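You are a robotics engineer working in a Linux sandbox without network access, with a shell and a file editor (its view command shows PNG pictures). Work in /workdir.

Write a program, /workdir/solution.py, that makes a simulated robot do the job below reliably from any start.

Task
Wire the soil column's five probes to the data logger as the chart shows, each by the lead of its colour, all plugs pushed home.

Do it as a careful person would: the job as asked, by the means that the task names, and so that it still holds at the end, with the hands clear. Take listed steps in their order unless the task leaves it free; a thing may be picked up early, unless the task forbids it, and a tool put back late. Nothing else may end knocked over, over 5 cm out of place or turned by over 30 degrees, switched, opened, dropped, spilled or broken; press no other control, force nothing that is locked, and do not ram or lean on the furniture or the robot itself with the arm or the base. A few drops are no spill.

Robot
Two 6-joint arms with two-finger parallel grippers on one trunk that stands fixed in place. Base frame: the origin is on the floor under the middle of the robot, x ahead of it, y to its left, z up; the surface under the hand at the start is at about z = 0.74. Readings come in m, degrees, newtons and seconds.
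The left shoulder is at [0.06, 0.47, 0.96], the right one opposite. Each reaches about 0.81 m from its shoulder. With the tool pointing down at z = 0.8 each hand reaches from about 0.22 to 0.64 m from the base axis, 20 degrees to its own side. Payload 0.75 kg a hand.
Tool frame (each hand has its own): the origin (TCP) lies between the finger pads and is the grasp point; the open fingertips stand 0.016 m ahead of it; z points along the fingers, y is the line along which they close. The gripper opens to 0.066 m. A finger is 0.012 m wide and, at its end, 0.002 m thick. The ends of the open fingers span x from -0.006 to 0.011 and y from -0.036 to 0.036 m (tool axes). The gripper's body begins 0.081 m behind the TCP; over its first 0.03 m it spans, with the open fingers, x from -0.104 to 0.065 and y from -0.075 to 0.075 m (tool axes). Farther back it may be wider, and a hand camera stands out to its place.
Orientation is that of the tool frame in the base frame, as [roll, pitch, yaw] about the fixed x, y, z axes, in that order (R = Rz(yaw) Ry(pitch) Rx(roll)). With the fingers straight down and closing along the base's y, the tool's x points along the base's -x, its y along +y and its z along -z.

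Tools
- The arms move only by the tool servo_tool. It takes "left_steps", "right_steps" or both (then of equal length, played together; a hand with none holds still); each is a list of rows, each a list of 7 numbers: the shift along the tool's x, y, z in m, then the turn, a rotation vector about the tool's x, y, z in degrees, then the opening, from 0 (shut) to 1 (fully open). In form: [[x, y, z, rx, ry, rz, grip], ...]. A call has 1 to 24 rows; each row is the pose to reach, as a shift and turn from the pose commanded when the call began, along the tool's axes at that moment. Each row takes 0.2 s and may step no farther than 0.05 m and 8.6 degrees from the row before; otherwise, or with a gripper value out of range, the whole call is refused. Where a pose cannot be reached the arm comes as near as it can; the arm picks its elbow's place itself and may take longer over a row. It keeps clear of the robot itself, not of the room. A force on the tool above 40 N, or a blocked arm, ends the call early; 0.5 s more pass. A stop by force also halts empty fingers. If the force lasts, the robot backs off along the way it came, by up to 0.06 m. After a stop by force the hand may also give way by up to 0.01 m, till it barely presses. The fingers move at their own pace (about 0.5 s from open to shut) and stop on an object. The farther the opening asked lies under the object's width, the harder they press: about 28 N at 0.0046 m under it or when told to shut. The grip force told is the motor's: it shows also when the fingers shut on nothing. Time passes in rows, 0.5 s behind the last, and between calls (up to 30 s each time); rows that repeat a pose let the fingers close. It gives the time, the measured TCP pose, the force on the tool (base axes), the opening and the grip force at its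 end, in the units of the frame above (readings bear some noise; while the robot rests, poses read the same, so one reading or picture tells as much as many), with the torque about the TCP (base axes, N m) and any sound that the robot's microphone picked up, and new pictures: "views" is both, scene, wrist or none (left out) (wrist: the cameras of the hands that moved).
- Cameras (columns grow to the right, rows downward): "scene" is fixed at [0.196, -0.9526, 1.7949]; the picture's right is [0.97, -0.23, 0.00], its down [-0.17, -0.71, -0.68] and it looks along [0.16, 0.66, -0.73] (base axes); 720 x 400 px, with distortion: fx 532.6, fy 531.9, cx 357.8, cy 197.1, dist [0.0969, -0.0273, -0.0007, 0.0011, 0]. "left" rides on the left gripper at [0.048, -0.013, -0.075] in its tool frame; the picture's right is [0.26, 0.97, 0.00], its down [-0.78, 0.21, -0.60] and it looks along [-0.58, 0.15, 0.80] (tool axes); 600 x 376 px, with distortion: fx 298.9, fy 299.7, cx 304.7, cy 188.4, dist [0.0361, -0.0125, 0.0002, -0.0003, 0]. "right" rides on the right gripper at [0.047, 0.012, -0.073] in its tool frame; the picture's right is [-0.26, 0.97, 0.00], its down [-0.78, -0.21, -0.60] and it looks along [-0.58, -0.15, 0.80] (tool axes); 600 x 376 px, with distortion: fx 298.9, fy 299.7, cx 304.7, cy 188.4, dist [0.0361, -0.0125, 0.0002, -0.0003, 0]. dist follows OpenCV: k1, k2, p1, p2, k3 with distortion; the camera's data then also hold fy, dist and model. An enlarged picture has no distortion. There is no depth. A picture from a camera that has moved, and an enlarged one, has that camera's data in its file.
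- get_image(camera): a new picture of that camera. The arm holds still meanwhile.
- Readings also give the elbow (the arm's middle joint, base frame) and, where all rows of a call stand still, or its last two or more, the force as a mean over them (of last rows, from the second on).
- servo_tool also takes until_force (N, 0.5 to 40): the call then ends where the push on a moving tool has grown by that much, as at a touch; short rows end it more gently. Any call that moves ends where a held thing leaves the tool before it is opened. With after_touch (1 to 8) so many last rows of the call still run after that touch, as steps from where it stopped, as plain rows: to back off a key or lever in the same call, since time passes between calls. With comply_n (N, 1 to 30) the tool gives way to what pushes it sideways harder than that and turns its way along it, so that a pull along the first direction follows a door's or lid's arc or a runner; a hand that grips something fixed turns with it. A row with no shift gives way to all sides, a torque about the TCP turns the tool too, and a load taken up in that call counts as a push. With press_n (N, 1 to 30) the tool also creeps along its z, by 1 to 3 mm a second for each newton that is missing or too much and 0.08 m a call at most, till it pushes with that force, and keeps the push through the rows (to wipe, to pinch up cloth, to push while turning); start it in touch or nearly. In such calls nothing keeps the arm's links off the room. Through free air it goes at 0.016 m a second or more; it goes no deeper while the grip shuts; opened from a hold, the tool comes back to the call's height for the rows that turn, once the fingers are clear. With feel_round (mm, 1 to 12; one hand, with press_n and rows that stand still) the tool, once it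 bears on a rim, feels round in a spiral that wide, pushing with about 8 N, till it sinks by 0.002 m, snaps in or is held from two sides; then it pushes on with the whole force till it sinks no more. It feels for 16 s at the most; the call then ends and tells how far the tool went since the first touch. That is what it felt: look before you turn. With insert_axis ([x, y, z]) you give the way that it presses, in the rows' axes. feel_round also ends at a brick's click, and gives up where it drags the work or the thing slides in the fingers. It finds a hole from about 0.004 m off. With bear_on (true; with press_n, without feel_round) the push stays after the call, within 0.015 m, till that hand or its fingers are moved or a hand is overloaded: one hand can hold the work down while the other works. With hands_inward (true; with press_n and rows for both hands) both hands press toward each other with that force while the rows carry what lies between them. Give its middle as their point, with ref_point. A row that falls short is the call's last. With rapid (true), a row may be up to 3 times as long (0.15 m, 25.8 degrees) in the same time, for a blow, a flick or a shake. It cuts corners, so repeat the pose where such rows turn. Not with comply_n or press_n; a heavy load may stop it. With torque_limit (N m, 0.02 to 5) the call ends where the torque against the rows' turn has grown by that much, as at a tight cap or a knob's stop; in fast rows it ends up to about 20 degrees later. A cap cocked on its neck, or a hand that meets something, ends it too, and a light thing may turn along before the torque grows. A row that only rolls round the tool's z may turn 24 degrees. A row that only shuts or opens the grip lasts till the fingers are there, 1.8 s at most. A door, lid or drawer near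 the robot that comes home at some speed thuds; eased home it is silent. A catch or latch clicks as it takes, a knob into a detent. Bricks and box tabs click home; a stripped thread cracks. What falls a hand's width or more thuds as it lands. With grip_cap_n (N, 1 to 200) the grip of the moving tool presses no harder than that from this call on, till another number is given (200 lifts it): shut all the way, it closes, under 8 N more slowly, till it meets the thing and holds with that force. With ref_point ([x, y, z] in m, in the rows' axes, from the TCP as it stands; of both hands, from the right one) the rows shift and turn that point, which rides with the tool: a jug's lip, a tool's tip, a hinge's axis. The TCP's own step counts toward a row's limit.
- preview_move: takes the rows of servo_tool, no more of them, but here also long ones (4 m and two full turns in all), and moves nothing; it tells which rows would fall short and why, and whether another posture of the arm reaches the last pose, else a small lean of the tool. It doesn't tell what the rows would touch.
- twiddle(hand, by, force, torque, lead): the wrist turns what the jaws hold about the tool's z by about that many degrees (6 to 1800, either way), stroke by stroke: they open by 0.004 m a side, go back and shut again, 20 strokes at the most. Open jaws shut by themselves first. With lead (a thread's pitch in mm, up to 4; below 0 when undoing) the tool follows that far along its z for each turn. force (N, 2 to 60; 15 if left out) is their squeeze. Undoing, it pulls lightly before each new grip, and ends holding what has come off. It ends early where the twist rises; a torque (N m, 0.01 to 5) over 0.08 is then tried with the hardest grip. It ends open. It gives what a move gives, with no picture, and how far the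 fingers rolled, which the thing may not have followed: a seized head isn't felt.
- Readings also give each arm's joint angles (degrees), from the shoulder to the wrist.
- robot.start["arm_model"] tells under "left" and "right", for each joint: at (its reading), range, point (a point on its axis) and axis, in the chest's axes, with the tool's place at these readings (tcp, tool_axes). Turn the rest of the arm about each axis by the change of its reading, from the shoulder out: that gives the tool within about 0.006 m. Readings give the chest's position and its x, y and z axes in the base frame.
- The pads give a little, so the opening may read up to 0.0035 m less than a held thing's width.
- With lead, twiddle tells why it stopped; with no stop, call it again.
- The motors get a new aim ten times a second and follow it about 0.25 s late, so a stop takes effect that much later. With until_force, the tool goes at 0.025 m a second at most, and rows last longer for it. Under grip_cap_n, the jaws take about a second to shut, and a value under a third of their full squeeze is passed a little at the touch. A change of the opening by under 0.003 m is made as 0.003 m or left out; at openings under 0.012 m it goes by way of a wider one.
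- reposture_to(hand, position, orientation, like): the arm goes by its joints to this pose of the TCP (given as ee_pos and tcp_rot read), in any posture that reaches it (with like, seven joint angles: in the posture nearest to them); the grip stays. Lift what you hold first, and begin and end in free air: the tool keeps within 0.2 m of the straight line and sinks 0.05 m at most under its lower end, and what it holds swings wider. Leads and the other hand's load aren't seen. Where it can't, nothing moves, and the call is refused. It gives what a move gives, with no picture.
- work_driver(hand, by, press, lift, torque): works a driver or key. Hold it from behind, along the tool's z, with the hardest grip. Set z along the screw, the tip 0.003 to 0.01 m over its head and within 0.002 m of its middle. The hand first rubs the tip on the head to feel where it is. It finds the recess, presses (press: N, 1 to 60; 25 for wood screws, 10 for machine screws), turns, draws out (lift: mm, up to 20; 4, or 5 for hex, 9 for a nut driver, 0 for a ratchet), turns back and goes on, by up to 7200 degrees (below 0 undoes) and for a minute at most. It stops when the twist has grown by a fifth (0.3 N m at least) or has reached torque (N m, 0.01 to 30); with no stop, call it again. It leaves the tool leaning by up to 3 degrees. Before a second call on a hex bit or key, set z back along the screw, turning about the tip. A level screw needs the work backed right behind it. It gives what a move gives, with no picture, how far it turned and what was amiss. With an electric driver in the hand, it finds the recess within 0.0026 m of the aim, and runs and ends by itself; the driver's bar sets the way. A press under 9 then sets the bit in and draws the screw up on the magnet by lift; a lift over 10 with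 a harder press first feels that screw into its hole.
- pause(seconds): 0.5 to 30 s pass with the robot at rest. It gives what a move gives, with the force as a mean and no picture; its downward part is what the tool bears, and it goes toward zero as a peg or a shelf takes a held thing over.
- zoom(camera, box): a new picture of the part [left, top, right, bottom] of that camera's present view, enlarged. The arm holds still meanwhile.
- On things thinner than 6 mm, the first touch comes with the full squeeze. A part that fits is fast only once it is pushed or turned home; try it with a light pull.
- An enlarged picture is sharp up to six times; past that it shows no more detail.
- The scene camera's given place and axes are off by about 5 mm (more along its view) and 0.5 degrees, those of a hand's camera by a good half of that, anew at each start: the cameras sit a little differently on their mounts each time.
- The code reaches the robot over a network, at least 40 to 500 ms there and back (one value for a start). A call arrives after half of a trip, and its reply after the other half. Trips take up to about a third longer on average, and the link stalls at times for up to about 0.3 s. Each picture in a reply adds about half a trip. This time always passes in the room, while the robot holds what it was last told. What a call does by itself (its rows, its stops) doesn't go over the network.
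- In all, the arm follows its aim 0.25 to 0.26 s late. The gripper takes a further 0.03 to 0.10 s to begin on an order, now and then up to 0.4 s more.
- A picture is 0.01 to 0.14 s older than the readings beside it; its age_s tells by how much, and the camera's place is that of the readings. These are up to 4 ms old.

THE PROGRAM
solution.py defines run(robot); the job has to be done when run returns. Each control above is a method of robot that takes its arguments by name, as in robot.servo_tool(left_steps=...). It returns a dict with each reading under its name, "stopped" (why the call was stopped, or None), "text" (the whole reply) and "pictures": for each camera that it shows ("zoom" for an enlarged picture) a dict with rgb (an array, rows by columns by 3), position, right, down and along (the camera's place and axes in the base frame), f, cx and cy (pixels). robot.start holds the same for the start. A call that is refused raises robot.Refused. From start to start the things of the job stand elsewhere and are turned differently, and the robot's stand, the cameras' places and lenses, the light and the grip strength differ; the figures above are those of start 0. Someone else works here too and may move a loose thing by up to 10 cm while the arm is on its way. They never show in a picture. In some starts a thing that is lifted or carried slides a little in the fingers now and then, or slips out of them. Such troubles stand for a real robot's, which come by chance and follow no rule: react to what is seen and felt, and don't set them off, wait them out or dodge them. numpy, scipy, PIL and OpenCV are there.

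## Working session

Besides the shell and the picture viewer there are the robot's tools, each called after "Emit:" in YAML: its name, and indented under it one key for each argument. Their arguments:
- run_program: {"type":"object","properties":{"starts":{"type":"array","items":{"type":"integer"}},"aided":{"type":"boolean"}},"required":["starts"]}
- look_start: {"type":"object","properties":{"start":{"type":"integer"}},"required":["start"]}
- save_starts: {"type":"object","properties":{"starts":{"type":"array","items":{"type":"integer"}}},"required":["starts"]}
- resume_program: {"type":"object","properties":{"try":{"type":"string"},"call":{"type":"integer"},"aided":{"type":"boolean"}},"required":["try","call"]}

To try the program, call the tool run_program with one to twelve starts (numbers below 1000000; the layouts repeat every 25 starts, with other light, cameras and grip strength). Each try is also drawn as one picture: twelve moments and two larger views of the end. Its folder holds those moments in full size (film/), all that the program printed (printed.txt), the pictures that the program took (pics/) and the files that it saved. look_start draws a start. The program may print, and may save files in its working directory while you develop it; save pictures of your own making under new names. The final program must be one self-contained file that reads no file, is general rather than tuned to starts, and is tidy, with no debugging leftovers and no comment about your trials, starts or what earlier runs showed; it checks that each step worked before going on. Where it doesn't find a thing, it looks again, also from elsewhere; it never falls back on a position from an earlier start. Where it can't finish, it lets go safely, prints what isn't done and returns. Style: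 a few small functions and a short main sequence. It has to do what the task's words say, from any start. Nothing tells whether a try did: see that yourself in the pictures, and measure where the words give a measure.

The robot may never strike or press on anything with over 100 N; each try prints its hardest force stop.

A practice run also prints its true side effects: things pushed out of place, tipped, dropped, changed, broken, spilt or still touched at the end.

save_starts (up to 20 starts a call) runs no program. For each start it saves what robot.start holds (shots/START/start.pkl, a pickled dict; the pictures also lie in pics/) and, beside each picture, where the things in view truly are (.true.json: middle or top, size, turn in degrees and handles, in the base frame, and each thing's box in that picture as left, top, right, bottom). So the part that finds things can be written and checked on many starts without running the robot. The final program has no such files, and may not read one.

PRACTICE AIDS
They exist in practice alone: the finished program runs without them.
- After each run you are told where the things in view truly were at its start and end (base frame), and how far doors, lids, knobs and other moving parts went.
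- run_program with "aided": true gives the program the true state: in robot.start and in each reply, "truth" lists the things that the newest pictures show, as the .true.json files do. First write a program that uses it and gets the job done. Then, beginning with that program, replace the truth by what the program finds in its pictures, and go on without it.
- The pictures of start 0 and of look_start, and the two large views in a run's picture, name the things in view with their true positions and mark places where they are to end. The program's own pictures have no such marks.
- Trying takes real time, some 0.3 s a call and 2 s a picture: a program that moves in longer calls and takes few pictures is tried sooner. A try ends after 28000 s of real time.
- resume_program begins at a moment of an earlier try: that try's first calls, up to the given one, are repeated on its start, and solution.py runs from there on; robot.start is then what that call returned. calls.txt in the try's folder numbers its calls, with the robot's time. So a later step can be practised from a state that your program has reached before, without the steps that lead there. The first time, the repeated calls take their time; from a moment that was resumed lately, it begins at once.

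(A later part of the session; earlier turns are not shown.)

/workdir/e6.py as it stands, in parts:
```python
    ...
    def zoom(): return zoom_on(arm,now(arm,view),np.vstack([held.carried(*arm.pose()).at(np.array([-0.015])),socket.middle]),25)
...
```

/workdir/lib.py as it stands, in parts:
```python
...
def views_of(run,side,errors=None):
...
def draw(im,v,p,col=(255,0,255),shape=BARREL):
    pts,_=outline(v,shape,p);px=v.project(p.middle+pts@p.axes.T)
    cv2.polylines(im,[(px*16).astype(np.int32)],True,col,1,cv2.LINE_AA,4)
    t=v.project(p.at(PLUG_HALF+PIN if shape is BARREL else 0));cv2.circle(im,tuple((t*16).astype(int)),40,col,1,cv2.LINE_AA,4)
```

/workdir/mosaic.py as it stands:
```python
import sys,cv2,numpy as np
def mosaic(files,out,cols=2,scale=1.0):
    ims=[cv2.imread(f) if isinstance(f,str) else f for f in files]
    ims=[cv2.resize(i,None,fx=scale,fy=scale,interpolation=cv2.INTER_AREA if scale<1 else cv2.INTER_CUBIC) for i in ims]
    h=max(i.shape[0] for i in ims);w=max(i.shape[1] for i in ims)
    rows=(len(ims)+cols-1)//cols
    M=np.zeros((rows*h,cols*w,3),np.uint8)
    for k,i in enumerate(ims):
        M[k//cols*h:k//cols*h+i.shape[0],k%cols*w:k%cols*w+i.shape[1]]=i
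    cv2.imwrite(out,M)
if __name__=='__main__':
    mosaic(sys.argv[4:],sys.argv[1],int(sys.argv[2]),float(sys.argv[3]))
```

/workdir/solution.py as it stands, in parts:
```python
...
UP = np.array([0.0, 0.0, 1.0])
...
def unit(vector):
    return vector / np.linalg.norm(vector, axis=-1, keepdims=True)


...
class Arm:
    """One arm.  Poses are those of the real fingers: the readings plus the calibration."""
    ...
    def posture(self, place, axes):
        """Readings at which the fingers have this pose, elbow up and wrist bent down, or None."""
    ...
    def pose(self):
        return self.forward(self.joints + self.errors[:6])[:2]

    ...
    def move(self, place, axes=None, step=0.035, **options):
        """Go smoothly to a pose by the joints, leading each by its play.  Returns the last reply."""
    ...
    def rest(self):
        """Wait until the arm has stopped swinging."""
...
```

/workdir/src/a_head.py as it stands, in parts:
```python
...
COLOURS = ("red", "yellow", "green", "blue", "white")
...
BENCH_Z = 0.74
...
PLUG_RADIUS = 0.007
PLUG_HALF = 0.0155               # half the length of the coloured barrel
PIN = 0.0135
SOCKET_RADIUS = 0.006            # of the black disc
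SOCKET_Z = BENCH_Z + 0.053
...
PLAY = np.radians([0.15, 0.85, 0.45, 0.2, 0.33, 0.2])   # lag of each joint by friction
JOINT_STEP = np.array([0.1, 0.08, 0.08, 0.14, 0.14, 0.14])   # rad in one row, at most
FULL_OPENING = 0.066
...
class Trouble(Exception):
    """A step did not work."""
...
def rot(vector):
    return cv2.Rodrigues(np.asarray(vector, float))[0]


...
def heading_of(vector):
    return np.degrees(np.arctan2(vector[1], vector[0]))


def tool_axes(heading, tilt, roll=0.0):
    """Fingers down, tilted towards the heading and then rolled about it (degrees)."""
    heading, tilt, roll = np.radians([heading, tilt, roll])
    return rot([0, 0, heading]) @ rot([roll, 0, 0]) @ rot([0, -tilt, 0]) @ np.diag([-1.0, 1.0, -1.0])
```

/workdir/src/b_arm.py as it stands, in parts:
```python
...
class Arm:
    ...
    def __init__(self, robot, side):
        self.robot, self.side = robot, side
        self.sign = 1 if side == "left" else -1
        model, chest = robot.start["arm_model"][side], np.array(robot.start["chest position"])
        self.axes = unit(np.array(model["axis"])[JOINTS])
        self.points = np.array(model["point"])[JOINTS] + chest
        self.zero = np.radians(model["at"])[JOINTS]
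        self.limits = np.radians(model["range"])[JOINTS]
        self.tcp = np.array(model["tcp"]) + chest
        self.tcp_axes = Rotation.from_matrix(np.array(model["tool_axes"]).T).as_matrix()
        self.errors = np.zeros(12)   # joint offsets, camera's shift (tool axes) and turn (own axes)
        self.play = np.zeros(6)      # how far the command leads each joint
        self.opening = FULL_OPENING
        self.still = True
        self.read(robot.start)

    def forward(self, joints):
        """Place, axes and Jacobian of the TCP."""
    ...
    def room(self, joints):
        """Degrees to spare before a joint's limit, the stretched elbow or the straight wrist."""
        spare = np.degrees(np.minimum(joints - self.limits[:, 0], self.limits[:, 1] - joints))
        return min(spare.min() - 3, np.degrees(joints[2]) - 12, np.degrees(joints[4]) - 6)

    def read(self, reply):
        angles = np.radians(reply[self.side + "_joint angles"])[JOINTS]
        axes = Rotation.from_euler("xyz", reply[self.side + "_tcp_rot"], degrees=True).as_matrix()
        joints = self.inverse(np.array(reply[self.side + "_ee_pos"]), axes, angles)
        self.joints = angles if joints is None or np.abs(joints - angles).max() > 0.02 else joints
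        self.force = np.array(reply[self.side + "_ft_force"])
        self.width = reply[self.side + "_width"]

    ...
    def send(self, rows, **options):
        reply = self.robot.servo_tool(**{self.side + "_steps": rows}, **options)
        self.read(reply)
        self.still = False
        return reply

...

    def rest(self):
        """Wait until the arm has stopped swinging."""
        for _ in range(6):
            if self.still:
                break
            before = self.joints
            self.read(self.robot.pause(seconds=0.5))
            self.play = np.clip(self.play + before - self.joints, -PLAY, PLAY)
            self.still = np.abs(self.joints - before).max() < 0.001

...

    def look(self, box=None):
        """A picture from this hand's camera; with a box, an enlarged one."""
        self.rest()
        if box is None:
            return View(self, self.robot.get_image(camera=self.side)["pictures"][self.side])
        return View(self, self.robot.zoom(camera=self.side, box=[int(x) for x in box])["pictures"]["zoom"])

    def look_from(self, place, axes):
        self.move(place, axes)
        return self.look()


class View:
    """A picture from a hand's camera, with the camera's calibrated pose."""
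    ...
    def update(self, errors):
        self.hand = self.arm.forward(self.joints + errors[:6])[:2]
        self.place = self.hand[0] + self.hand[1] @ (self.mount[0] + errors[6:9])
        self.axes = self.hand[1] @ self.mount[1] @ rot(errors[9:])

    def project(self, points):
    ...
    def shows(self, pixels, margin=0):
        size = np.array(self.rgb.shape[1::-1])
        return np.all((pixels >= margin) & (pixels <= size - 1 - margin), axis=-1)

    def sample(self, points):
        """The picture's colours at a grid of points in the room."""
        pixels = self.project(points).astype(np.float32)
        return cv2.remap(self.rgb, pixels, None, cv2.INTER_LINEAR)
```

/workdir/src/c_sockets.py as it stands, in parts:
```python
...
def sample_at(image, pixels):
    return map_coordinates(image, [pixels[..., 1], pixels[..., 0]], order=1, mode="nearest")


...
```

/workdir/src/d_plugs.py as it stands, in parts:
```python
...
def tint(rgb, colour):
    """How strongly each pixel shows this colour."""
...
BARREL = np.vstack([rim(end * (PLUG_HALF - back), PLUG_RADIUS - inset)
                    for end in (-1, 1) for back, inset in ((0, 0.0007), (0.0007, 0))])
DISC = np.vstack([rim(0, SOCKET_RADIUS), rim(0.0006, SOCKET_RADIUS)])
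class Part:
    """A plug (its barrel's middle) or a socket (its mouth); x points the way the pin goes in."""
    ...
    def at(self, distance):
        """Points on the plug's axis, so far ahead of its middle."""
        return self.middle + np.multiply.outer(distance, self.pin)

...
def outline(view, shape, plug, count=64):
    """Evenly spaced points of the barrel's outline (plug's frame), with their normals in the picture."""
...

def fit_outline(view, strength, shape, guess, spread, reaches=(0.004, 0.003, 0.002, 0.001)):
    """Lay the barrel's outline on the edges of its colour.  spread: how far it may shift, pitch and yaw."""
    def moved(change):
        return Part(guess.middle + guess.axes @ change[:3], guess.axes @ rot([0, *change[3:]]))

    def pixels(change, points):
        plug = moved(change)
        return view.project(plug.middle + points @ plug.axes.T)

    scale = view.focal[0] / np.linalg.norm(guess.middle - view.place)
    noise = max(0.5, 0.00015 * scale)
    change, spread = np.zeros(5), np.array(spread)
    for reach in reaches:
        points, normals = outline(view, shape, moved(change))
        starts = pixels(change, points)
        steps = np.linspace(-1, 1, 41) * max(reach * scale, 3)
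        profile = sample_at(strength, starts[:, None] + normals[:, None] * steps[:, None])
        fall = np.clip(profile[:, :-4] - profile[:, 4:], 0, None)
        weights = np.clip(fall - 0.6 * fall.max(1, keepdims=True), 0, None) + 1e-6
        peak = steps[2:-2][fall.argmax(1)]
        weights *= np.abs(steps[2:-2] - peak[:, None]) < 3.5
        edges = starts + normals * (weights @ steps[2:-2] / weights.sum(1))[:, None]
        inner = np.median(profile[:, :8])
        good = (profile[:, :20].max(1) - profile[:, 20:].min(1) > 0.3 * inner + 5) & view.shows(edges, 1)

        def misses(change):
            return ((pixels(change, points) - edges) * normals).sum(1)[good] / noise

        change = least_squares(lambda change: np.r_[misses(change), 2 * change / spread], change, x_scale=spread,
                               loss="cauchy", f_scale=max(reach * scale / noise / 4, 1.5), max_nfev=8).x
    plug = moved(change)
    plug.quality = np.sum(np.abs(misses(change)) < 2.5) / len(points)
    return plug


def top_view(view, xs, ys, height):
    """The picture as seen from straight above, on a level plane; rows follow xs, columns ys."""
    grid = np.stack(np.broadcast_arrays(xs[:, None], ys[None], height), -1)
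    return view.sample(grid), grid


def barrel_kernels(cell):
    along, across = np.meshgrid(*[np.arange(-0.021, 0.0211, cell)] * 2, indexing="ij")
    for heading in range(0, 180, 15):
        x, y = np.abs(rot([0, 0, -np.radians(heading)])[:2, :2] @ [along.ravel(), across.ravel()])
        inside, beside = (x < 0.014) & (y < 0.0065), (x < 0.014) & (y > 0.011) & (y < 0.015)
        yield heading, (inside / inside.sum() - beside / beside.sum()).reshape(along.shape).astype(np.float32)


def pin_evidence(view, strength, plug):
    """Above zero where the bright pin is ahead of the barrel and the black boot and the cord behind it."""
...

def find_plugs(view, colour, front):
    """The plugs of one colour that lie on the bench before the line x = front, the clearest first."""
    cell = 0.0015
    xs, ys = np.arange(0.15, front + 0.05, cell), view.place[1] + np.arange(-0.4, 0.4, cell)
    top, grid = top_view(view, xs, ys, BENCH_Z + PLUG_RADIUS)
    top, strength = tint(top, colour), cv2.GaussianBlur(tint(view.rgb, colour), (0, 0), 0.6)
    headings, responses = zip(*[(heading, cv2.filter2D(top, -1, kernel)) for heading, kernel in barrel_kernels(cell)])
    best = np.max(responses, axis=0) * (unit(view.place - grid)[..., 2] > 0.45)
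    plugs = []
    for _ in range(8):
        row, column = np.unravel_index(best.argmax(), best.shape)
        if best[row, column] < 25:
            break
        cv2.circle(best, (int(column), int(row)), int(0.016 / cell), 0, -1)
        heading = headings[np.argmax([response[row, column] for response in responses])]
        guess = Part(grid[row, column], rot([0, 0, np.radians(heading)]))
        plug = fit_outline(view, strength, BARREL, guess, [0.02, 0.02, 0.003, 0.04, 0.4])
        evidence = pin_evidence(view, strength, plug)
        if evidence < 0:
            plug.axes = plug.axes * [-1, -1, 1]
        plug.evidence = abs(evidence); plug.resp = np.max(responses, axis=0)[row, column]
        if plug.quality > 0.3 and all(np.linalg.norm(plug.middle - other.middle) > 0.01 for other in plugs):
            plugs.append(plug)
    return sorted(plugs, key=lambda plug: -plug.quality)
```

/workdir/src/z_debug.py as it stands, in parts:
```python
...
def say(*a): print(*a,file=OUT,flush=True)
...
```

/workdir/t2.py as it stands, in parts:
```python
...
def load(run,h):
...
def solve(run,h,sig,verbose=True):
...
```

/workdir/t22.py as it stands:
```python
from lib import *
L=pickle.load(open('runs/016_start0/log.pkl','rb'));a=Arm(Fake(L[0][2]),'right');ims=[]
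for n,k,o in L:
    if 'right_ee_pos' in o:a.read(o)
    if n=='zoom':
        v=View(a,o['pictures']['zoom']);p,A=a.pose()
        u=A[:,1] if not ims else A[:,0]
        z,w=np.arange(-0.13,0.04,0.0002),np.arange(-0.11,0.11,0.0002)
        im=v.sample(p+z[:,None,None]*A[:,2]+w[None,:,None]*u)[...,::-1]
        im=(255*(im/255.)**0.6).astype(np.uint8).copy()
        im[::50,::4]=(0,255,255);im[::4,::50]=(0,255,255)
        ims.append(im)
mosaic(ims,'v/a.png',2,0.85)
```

View /workdir/v/a.png

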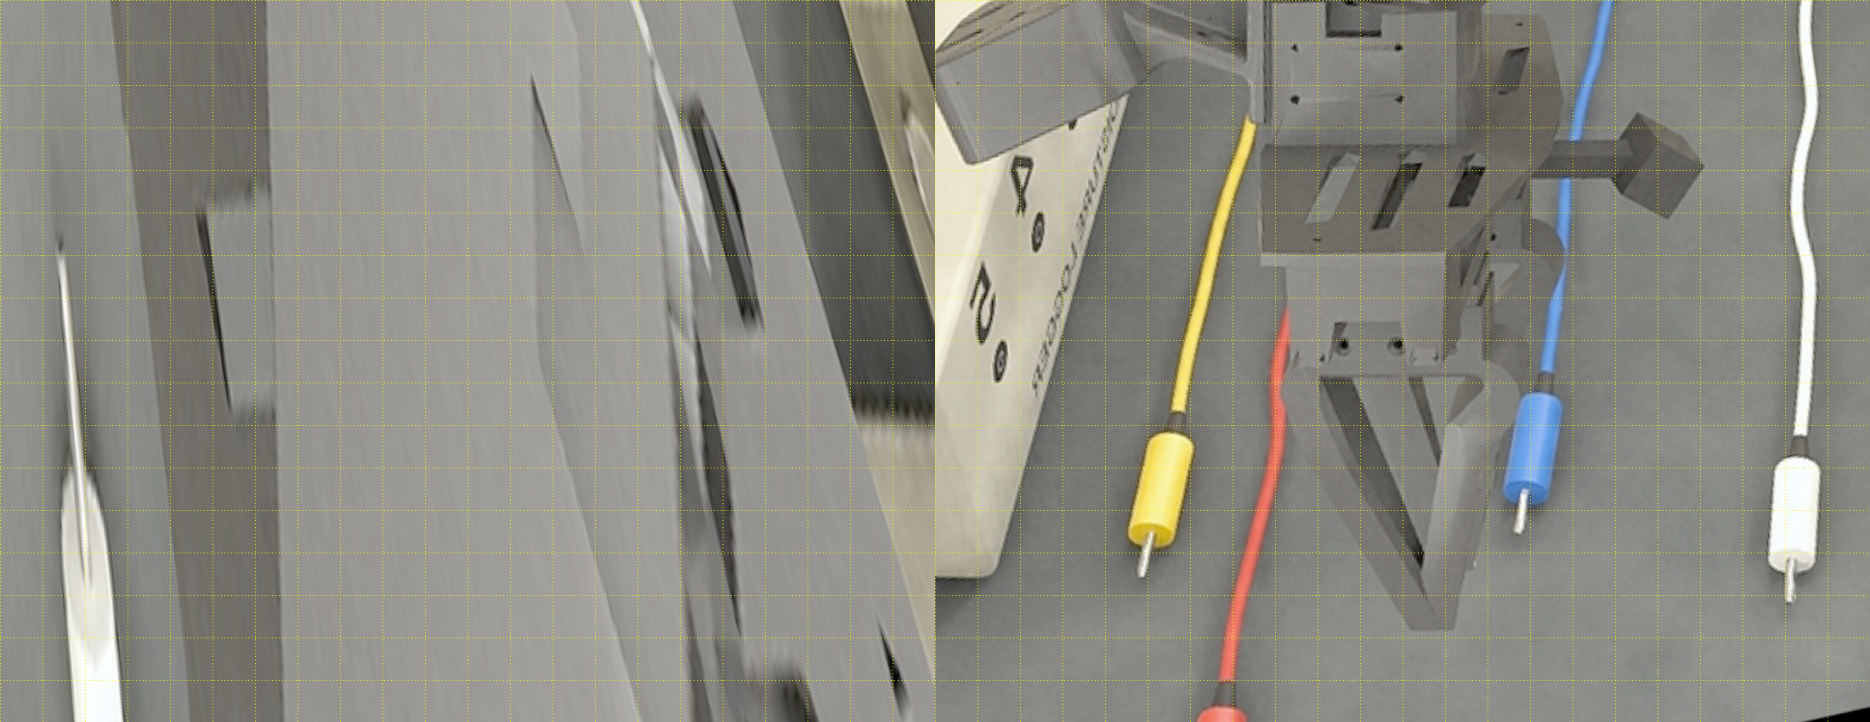

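```bash
cd /workdir; cat > e10.py <<'E'

def main(robot):
    arm=Arm(robot,'right')
    cam=robot.start['pictures']['scene']
    C=np.array(cam['position']);R=np.array([cam['right'],cam['down'],cam['along']]).T
    P=np.array([0.36,-0.36,0.98])
    ray=unit(P-C);z=unit(-UP+ray*ray[2]);w=np.cross(z,ray)
    for axes in (np.c_[ray,w,z],np.c_[-ray,-w,z],np.c_[-w,ray,z]):
        if arm.posture(P,axes) is None: continue
        arm.opening=0.026
        arm.move(P,axes);arm.rest()
        p,A=arm.pose();c=(p-A[:,2]*0.05-C)@R;px=c[:2]/c[2]*cam['f']+[cam['cx'],cam['cy']]
        robot.zoom(camera='scene',box=[int(x) for x in np.r_[px-[110,61],px+[110,61]]])
E
cat src/*.py e10.py > solution.py
```

```text
(no output)
```

Emit:
run_program:
  starts: [0]
  aided: true

```text
start 0: the program ran to its end; ended at 30 s after 16 calls; force stops 0; side effects: none; picture: runs/017_start0/film.png
truly, at the start (base frame, m): red lead middle [0.492, -0.068, 0.743]; red plug middle [0.525, 0.294, 0.747], turned 180.0 degrees; red plug middle [0.458, -0.431, 0.747], turned -4.0 degrees; yellow lead middle [0.505, 0.019, 0.744]; yellow plug middle [0.519, 0.382, 0.747], turned -4.0 degrees; yellow plug middle [0.494, -0.345, 0.747], turned 178.0 degrees; green lead middle [0.262, -0.02, 0.743]; green plug middle [0.272, 0.345, 0.747], turned 178.0 degrees; green plug middle [0.253, -0.385, 0.747], turned 173.0 degrees; blue lead middle [0.374, 0.036, 0.743]; blue plug middle [0.368, 0.401, 0.747], turned 164.0 degrees; blue plug middle [0.38, -0.329, 0.747], turned -180.0 degrees; white lead middle [0.304, 0.015, 0.743]; white plug middle [0.312, 0.38, 0.747], turned 4.0 degrees; white plug middle [0.295, -0.35, 0.747], turned 178.0 degrees
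truly, at the end (base frame, m): red lead middle [0.492, -0.068, 0.743]; red plug middle [0.525, 0.294, 0.747], turned 180.0 degrees; red plug middle [0.458, -0.431, 0.747], turned -4.0 degrees; yellow lead middle [0.505, 0.019, 0.744]; yellow plug middle [0.519, 0.382, 0.747], turned -4.0 degrees; yellow plug middle [0.494, -0.345, 0.747], turned 178.0 degrees; green lead middle [0.262, -0.02, 0.743]; green plug middle [0.272, 0.345, 0.747], turned 178.0 degrees; green plug middle [0.253, -0.385, 0.747], turned 173.0 degrees; blue lead middle [0.374, 0.036, 0.743]; blue plug middle [0.368, 0.401, 0.747], turned 164.0 degrees; blue plug middle [0.38, -0.329, 0.747], turned -180.0 degrees; white lead middle [0.304, 0.015, 0.743]; white plug middle [0.312, 0.38, 0.747], turned 4.0 degrees; white plug middle [0.295, -0.35, 0.747], turned 178.0 degrees
```

```bash
cd /workdir; sed -i 's/016_start0/017_start0/; s/u=A\[:,1\] if not ims else A\[:,0\]/u=A[:,1] if abs(A[:,0]@v.axes[:,2])>0.7 else A[:,0]/; s/,2,0.85)/,2,0.8)/' t22.py; python3 t22.py
```

```text
(no output)
```

View /workdir/v/a.png

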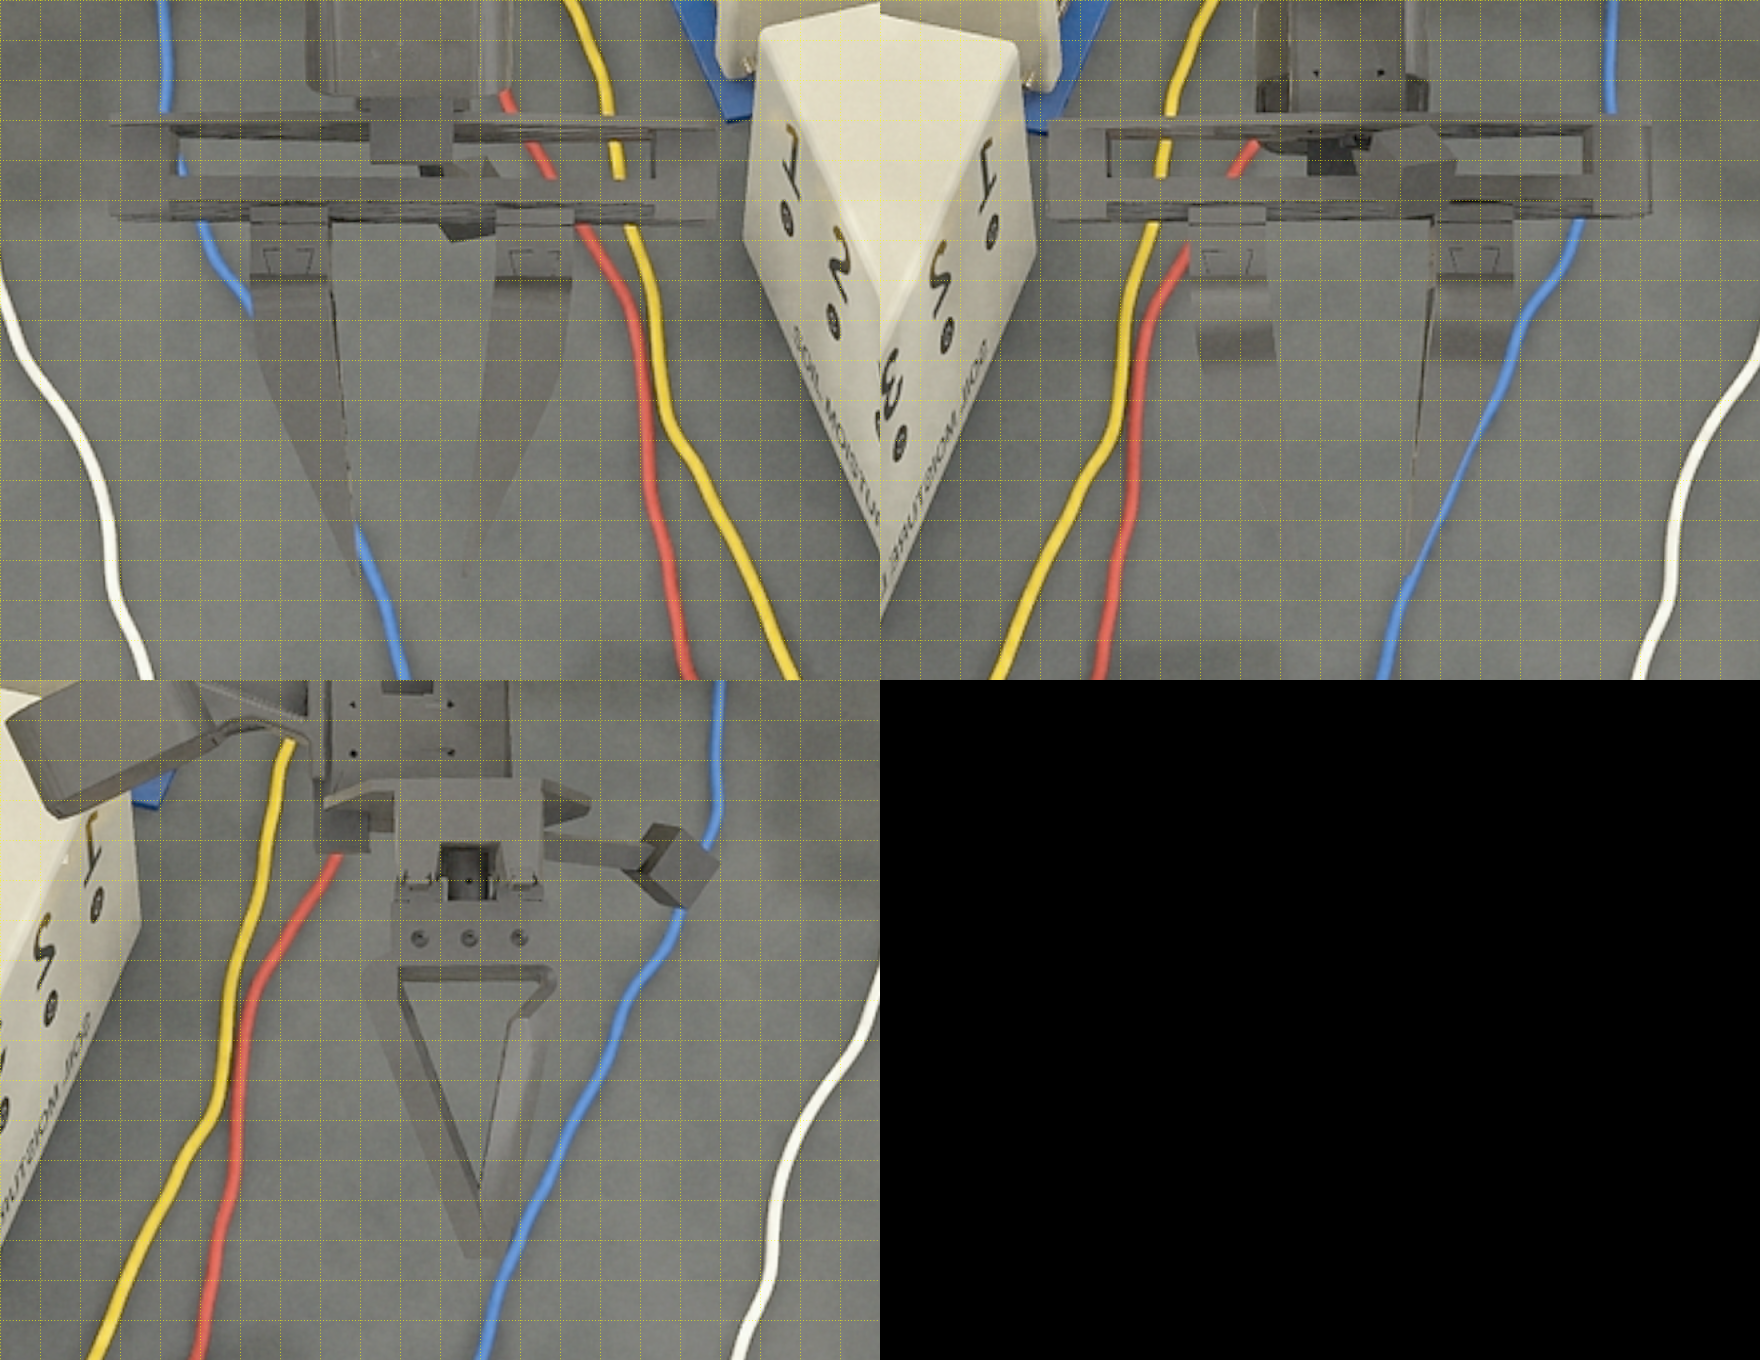

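```bash
cd /workdir; cat > t23.py <<'E'
from lib import *
ims=[]
def grid(im):
    im=im[...,::-1].copy();im[::20,::3]=(0,255,255);im[::3,::20]=(0,255,255);im[::100]=(0,0,255);im[:,::100]=(0,0,255);return im
for run,side,calls,dx in (('runs/014_start11','left',(5,),0),('runs/014_start11','left',(5,20),0.02),('runs/014_start10','right',(18,),0)):
    e,S=pickle.load(open(run+'/%s.pkl'%side,'rb'));a,V=views_of(run,side,e)
    for v in V:
        if v.call in calls:
            ys,zs=S[2,1]+np.arange(0.25,-0.25,-0.0005),np.arange(0.89,0.72,-0.0005)
            ims.append(grid(v.sample(np.stack(np.broadcast_arrays(S[2,0]+dx,ys,zs[:,None]),-1))))
e,S=pickle.load(open('runs/014_start1/left.pkl','rb'));a,V=views_of('runs/014_start1','left',e)
for v in V:
    if v.call in (2,13):
        ys,xs=S[2,1]+np.arange(0.25,-0.25,-0.0005),S[2,0]+np.arange(0.1,-0.07,-0.0005)
        ims.append(grid(v.sample(np.stack(np.broadcast_arrays(xs[:,None],ys,0.744),-1))))
mosaic(ims,'v/a.png',2,0.95)
E
python3 t23.py
```

```text
(no output)
```

View /workdir/v/a.png

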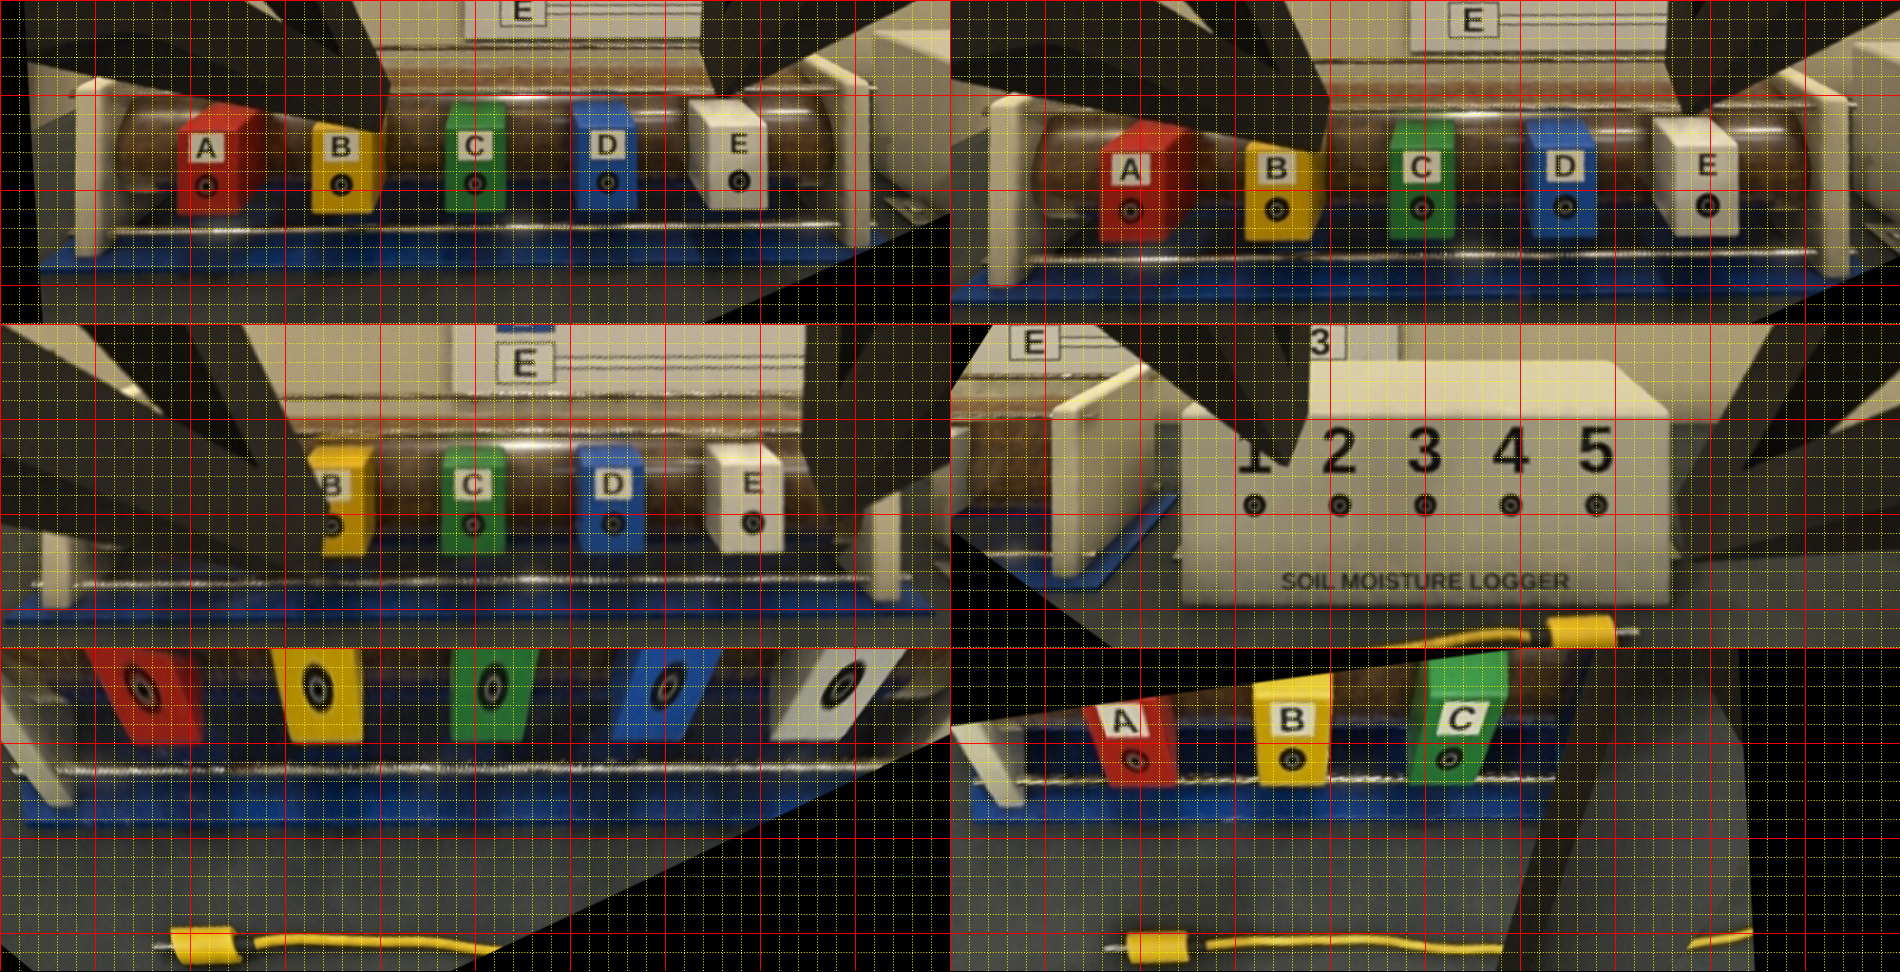

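```bash
cd /workdir; cat > t24.py <<'E'
from lib import *
C=np.radians([0.15,0.2,0.17,0.3,0.29,3.0])
for side,pts in (('right',[(0.52,-0.33),(0.57,-0.01),(0.52,-0.15)]),('left',[(0.52,0.05),(0.58,0.1),(0.52,0.33),(0.58,0.47)])):
    a,V=views_of('runs/014_start1',side)
    for x,y in pts:
        o=[]
        for roll in (0,10,25):
            q=a.posture(np.array([x,y,0.805]),tool_axes(0,15,-roll*a.sign))
            if q is None: o.append('X');continue
            J=a.forward(q)[2];d=J@(C*(J[:3].T@[20,0,0]))
            o.append('room %2d d %s rot %s'%(a.room(q),(d[:3]*1000).round(1),np.degrees(d[3:]).round(1)))
        print(side,x,y,' | '.join(o),'play',(J[:3]@(PLAY*np.sign(np.linalg.solve(J,[1,0,0,0,0,0])))*1000).round(1))
E
python3 t24.py; grep -h "until\|stopped\|touch" runs/009_start0/out.txt runs/008_start12/out.txt | cut -c1-330 | head; grep -h -A3 "^plug" runs/009_start12/out.txt | cut -c1-330
```

```text
right 0.52 -0.33 room 30 d [13.7  0.8 11.9] rot [ 0.8 -2.7 -0.1] | room 25 d [14.7 -0.6 12.4] rot [ 0.6 -2.9 -0.5] | room 26 d [14.7 -3.1 11.8] rot [ 0.1 -2.7 -1.1] play [-0.1 -0.9 -5.1]
right 0.57 -0.01 X | X | room  0 d [17.1 -9.8 10.7] rot [ 0.8 -1.9 -1.4] play [ 0.2 -2.7 -7.8]
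right 0.52 -0.15 room 22 d [13.5 -3.1 10.3] rot [ 0.9 -2.  -0.5] | room 26 d [14.2 -2.8 11.3] rot [ 1.  -2.2 -0.7] | room 23 d [15.8 -3.6 12.3] rot [ 0.9 -2.4 -1.3] play [ 0.2 -1.4 -6.2]
left 0.52 0.05 room  6 d [15.4  7.3  9. ] rot [-0.7 -1.8  1. ] | room 13 d [15.8  6.4 10.1] rot [-0.9 -1.8  1. ] | room 18 d [16.7  5.8 11.5] rot [-1.1 -2.   1.3] play [ 0.5  1.9 -7. ]
left 0.58 0.1 room  0 d [13.7  7.7  9.9] rot [-0.6 -1.9  0.9] | room  8 d [14.4  7.  11.1] rot [-0.8 -2.1  0.9] | room 14 d [15.5  6.8 12.4] rot [-0.9 -2.2  1.3] play [ 0.1  2.1 -7.2]
left 0.52 0.33 room 30 d [13.8 -0.8 11.9] rot [-0.8 -2.7  0.1] | room 25 d [14.7  0.6 12.4] rot [-0.6 -2.9  0.5] | room 26 d [14.7  3.1 11.8] rot [-0.1 -2.7  1.1] play [-0.1  0.9 -5.1]
left 0.58 0.47 room 31 d [13.3 -0.  13.1] rot [ 0. -3. -0.] | room 31 d [13.1  1.3 12.8] rot [ 0.2 -2.9  0.4] | room 28 d [12.1  2.6 11.7] rot [ 0.4 -2.5  0.7] play [-0.8 -1.5 -5.7]
plug [ 0.5454 -0.4751  0.7407] -91.92292729652416 0.90625 0.8054541
   11 r to [ 0.5455 -0.4721  0.7781] err [ 2.2 -1.8  1.4] [ 0.1 -0.3  0. ] F [-8.2 -0.9  2.6] w 0.0319 t 31.1 
plug [ 0.5459 -0.4747  0.7422] -91.4660391479679 0.890625
   12 r to [ 0.546  -0.4717  0.7617] err [1.4 0.2 1.5] [ 0.  -0.5 -0.1] F [3.1 0.2 2.1] w 0.0319 t 32.5 
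   13 r to [ 0.546  -0.4717  0.7417] err [ 1.5 -0.6 15.4] [-0.2 -0.4 -0.1] F [ 1.7  0.1 -1. ] w 0.0319 t 34.1 
held [ 0.0021 -0.001   0.0163] [-0.9643 -0.0001  0.2648] 0.0125
```

```bash
cd /workdir; python3 - <<'E'
s=open('src/a_head.py').read()
s=s.replace('''ROW_Y =''','''FIXTURE = {"left": (0.23, 0.095), "right": (0.13, 0.103)}      # half width and height
ROW_Y =''')
s=s.replace('JOINT_STEP =','''SOFTNESS = np.radians([0.15, 0.2, 0.17, 0.3, 0.29, 3.0])     # how far each joint gives per N m
JOINT_STEP =''')
s=s.replace('PIN = 0.0135\n','PLUG_TIP = 0.029                 # from the barrel\'s middle to the pin\'s tip\n')
open('src/a_head.py','w').write(s)

s=open('src/b_arm.py').read()
s=s.replace('''    def rest(self):''','''    def press(self, place, axes, force):
        """Lean into a pose close by with this force, leading the soft joints so that the hand doesn't sag."""
        goal = self.posture(place, axes)
        if goal is None:
            raise Trouble("the place is out of reach")
        jacobian = self.forward(goal)[2]
        onward = np.linalg.solve(jacobian, np.r_[force, 0, 0, 0])
        command = goal + PLAY * np.sign(onward) + SOFTNESS * (force @ jacobian[:3])
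        reply = self.send(self.rows([command]))
        self.play = np.zeros(6) if reply["stopped"] else command - self.joints
        return reply

    def rest(self):''')
s=s.replace('''            self.play = np.clip(self.play + before - self.joints, -PLAY, PLAY)
''','''            self.play = self.play + before - self.joints
''')
a=s.index('    def look(self');b=s.index('    def look_from')
s=s[:a]+'''    def look(self):
        self.rest()
        self.view = View(self, self.robot.get_image(camera=self.side)["pictures"][self.side])
        return self.view

    def zoom(self, points, margin=25):
        """An enlarged picture of these points."""
        self.rest()
        wide = copy(self.view)
        wide.joints = self.joints
        wide.update(self.errors)
        pixels, size = wide.project(points), np.array(wide.rgb.shape[1::-1])
        half = size / 2 * min(((np.ptp(pixels, axis=0) + 2 * margin) / size).max(), 1)
        middle = np.clip((pixels.min(0) + pixels.max(0)) / 2, half, size - half)
        box = [int(edge) for edge in np.r_[middle - half, middle + half]]
        return View(self, self.robot.zoom(camera=self.side, box=box)["pictures"]["zoom"])

'''+s[b:]
s=s.replace('''        self.still = True
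''','''        self.still = True
        self.view = View(self, robot.start["pictures"][side]) if False else None
''').replace("View(self, robot.start[\"pictures\"][side]) if False else None","None             # the last whole picture")
open('src/b_arm.py','w').write(s)

s=open('src/d_plugs.py').read()
a=s.index('def fit_outline');b=s.index('def top_view')
s=s[:a]+'''def fit_outline(view, strength, shape, guess, spread, reaches=(0.004, 0.003, 0.002, 0.001)):
    """Lay a shape's outline on the edges in a picture.  spread: how far it may shift, pitch and yaw."""
    def moved(change):
        return Part(guess.middle + guess.axes @ change[:3], guess.axes @ rot([0, *change[3:5]]))

    def pixels(change, points):
        part = moved(change)
        return view.project(part.middle + points @ part.axes.T)

    scale = view.focal[0] / np.linalg.norm(guess.middle - view.place)
    noise = max(0.5, 0.00015 * scale)
    change, spread = np.zeros(6), np.r_[spread, 0.5]      # the last: pixels by which edges seem to lie inside
    for reach in reaches:
        points, normals = outline(view, shape, moved(change))
        starts = pixels(change, points)
        steps = np.linspace(-1, 1, 41) * max(reach * scale, 3)
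        profile = sample_at(strength, starts[:, None] + normals[:, None] * steps[:, None])
        fall = np.clip(profile[:, :-4] - profile[:, 4:], 0, None)
        weights = np.clip(fall - 0.6 * fall.max(1, keepdims=True), 0, None) + 1e-6
        weights *= np.abs(steps[2:-2] - steps[2:-2][fall.argmax(1), None]) < 3.5
        edges = starts + normals * (weights @ steps[2:-2] / weights.sum(1))[:, None]
        contrast = profile[:, :20].max(1) - profile[:, 20:].min(1)
        good = (contrast > 0.3 * np.median(profile[:, :8]) + 5) & view.shows(edges, 1)
        tolerance = max(reach * scale / noise / 4, 1.5)

        def misses(change):
            return (((pixels(change, points) - edges) * normals).sum(1)[good] - change[5]) / noise

        def costs(change):
            miss = misses(change) / tolerance
            return np.r_[tolerance * np.sign(miss) * np.sqrt(np.log1p(miss ** 2)), 2 * change / spread]

        change = least_squares(costs, change, x_scale=spread, max_nfev=8).x
    part = moved(change)
    part.quality = np.sum(np.abs(misses(change)) < 2.5) / len(points)
    return part


def fit_plug(view, colour, guess, spread):
    return fit_outline(view, cv2.GaussianBlur(tint(view.rgb, colour), (0, 0), 0.8), BARREL, guess, spread)


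def fit_socket(view, guess):
    """The socket as this picture shows it, or the guess where it doesn't show well."""
    value = cv2.GaussianBlur(view.rgb.max(2).astype(np.float32), (0, 0), 0.6)
    socket = fit_outline(view, value.max() - value, DISC, guess, [0.003, 0.01, 0.01, 0.005, 0.005])
    say('   socket',((socket.middle-guess.middle)*1000).round(1),round(socket.quality,2))
    return Part(socket.middle, guess.axes, socket.quality) if socket.quality > 0.5 else guess


'''+s[b:]
a=s.index('def top_view');b=s.index('def barrel_kernels')
s=s[:a]+s[b:]
a=s.index('def find_plugs')
s=s[:a]+'''def find_plugs(view, colour, boxes):
    """The plugs of one colour that lie on the bench, clear of the boxes."""
    cell = 0.0015
    xs, ys = np.arange(0.17, 0.7, cell), view.place[1] + np.arange(-0.35, 0.35, cell)
    grid = np.stack(np.broadcast_arrays(xs[:, None], ys, BENCH_Z + PLUG_RADIUS), -1)
    top, strength = tint(view.sample(grid), colour), cv2.GaussianBlur(tint(view.rgb, colour), (0, 0), 0.6)
    headings, responses = zip(*[(heading, cv2.filter2D(top, -1, kernel)) for heading, kernel in barrel_kernels(cell)])
    best = np.max(responses, axis=0) * (unit(view.place - grid)[..., 2] > 0.5) * (clearance(grid, boxes) > -0.002)
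    plugs = []
    for _ in range(6):
        row, column = np.unravel_index(best.argmax(), best.shape)
        if best[row, column] < 30:
            break
        cv2.circle(best, (int(column), int(row)), int(0.022 / cell), 0, -1)
        heading = headings[np.argmax([response[row, column] for response in responses])]
        guess = Part(grid[row, column], rot([0, 0, np.radians(heading)]))
        plug = fit_outline(view, strength, BARREL, guess, [0.02, 0.02, 0.002, 0.04, 0.4])
        evidence = pin_evidence(view, strength, plug)
        if plug.quality > 0.55:
            axes = plug.axes if evidence > 0 else plug.axes * [-1, -1, 1]
            plugs.append(Part(plug.middle, axes, plug.quality * min(0.6 + 0.7 * abs(evidence), 1)))
    return plugs


'''
open('src/d_plugs.py','w').write(s)
s=open('src/a_head.py').read()
s=s.rstrip()+'''


def clearance(points, boxes):
    """How far each point stays outside all the boxes (pairs of low and high corner)."""
    return np.min([np.maximum(low - points, points - high).max(-1) for low, high in boxes], axis=0)


'''
open('src/a_head.py','w').write(s)
E
sed -i 's/PLUG_HALF+PIN/PLUG_TIP/' lib.py
cat > t21.py <<'E'
from lib import *
import sys
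rows=[]
for s,side in ((1,'left'),(1,'right'),(8,'left'),(8,'right'),(10,'left'),(10,'right'),(19,'left')):
    run='runs/014_start%d'%s
    e,S=pickle.load(open(run+'/%s.pkl'%side,'rb'))
    boxes=[]
    for sd in ('left','right') if side=='right' else ('left',):
        c=pickle.load(open(run+'/%s.pkl'%sd,'rb'))[1][2];h,t=FIXTURE[sd];boxes.append((np.array([c[0],c[1]-h,0.7]),np.array([c[0]+0.2,c[1]+h,0.74+t])))
    a,V=views_of(run,side,e)
    L=pickle.load(open(run+'/log.pkl','rb'))
    T={(t['name'],t['centre'][1]>0):np.array(t['centre']) for l in L for t in l[2].get('truth',[]) if 'plug' in t['name']}
    t0=time.time();out=[]
    for c in COLOURS:
        good=[];bad=[]
        for v in V[-4:]:
            for p in find_plugs(v,c,boxes):
                d=min([(np.linalg.norm(p.at(0.002)-x),k) for k,x in T.items() if k[0].startswith(c)])
                if d[0]<0.02: good.append((round(p.quality,2),int(heading_of(p.pin)),int(1000*(p.middle[2]-0.747))))
                else: bad.append((round(p.quality,2),p.middle.round(2).tolist()))
        print(s,side,c,[tuple(map(float,g)) for g in sorted(good)[::-1]],'BAD' if bad else '',[(float(q),p) for q,p in bad])
E
python3 t21.py
```

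```text
1 left red [(1.0, 89.0, 0.0)]  []
1 left yellow [(1.0, 92.0, 0.0), (0.98, 91.0, 0.0), (0.39, -87.0, 0.0)]  []
1 left green [(1.0, 90.0, 0.0), (0.95, 90.0, 0.0), (0.91, 90.0, 0.0), (0.81, 90.0, 0.0), (0.58, 90.0, 0.0)]  []
1 left blue [(1.0, 92.0, 0.0), (0.56, 90.0, 0.0)] BAD [(0.49, [0.58, 0.42, 0.75]), (0.81, [0.6, 0.42, 0.75]), (0.43, [0.59, 0.42, 0.75])]
1 left white [(1.0, 89.0, 0.0), (0.88, 89.0, 0.0), (0.86, 90.0, 0.0)] BAD [(0.49, [0.59, 0.42, 0.75]), (0.39, [0.44, 0.6, 0.75])]
1 right red [(1.0, -91.0, 0.0), (0.83, -90.0, 0.0)]  []
1 right yellow [(1.0, -89.0, 0.0), (0.92, -87.0, 0.0)]  []
1 right green [(1.0, -89.0, 0.0), (0.95, -90.0, 0.0), (0.88, -90.0, 0.0)]  []
1 right blue [(1.0, -89.0, 0.0)] BAD [(0.67, [0.57, -0.06, 0.75]), (0.75, [0.62, -0.06, 0.75]), (0.44, [0.6, -0.06, 0.75]), (0.51, [0.44, -0.4, 0.75])]
1 right white [(0.98, -90.0, 0.0), (0.97, -90.0, 0.0), (0.83, -91.0, 0.0), (0.75, -90.0, 0.0)] BAD [(0.35, [0.57, -0.04, 0.75])]
8 left red [(1.0, 92.0, 0.0), (0.95, 92.0, 0.0), (0.91, 92.0, 0.0)]  []
8 left yellow [(1.0, 85.0, 0.0), (1.0, 83.0, 0.0), (0.67, 84.0, 0.0)] BAD [(0.56, [0.54, 0.29, 0.75])]
8 left green [(1.0, 89.0, 0.0), (0.91, 88.0, 0.0)]  []
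8 left blue [(1.0, 88.0, 0.0), (0.94, 88.0, 0.0)] BAD [(0.42, [0.61, 0.46, 0.75])]
8 left white [(1.0, 83.0, 0.0), (0.8, 83.0, 0.0)] BAD [(0.6, [0.63, -0.01, 0.75]), (0.54, [0.61, -0.0, 0.75])]
8 right red [(1.0, -88.0, 0.0)]  []
8 right yellow [(1.0, -94.0, 0.0), (0.92, -93.0, 0.0)] BAD [(0.58, [0.51, -0.18, 0.75])]
8 right green [(1.0, -90.0, 0.0), (0.94, -90.0, 0.0)]  []
8 right blue [(1.0, -91.0, 0.0), (0.97, -90.0, 0.0), (0.89, -88.0, 0.0)] BAD [(0.69, [0.62, -0.01, 0.75])]
8 right white [(1.0, -84.0, 0.0)]  []
10 left red [(1.0, 91.0, 0.0), (1.0, 90.0, 0.0), (0.72, 90.0, 0.0)]  []
10 left yellow [(1.0, 93.0, 0.0), (1.0, 92.0, 0.0)] BAD [(0.64, [0.52, 0.26, 0.75])]
10 left green [(0.95, 94.0, 0.0), (0.92, 93.0, 0.0), (0.86, 94.0, 0.0), (0.5, 93.0, 0.0), (0.44, 92.0, 0.0)]  []
10 left blue [(1.0, 84.0, 0.0), (1.0, 83.0, 0.0)]  []
10 left white [(0.97, 93.0, 0.0)]  []
10 right red [(1.0, -100.0, 0.0), (0.98, -99.0, 0.0)]  []
10 right yellow [(1.0, -86.0, 0.0), (1.0, -86.0, 0.0)]  []
10 right green [(1.0, -86.0, 0.0), (0.88, -86.0, 0.0)]  []
10 right blue [(1.0, -95.0, 0.0), (0.91, -95.0, 0.0)]  []
10 right white [(1.0, -87.0, 0.0), (0.89, -86.0, 0.0)]  []
19 left red [(1.0, 94.0, 0.0), (0.95, 95.0, 0.0)]  []
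19 left yellow [(1.0, 84.0, 0.0), (1.0, 83.0, 0.0), (0.89, 82.0, 0.0)]  []
19 left green [(1.0, 90.0, 0.0), (0.91, 90.0, 0.0)]  []
19 left blue [(1.0, 104.0, 0.0), (1.0, 103.0, 0.0)] BAD [(0.41, [0.62, 0.06, 0.75]), (0.42, [0.62, 0.53, 0.75])]
19 left white [(1.0, 94.0, 0.0), (0.64, 95.0, 0.0), (0.42, -104.0, 0.0)]  []
```

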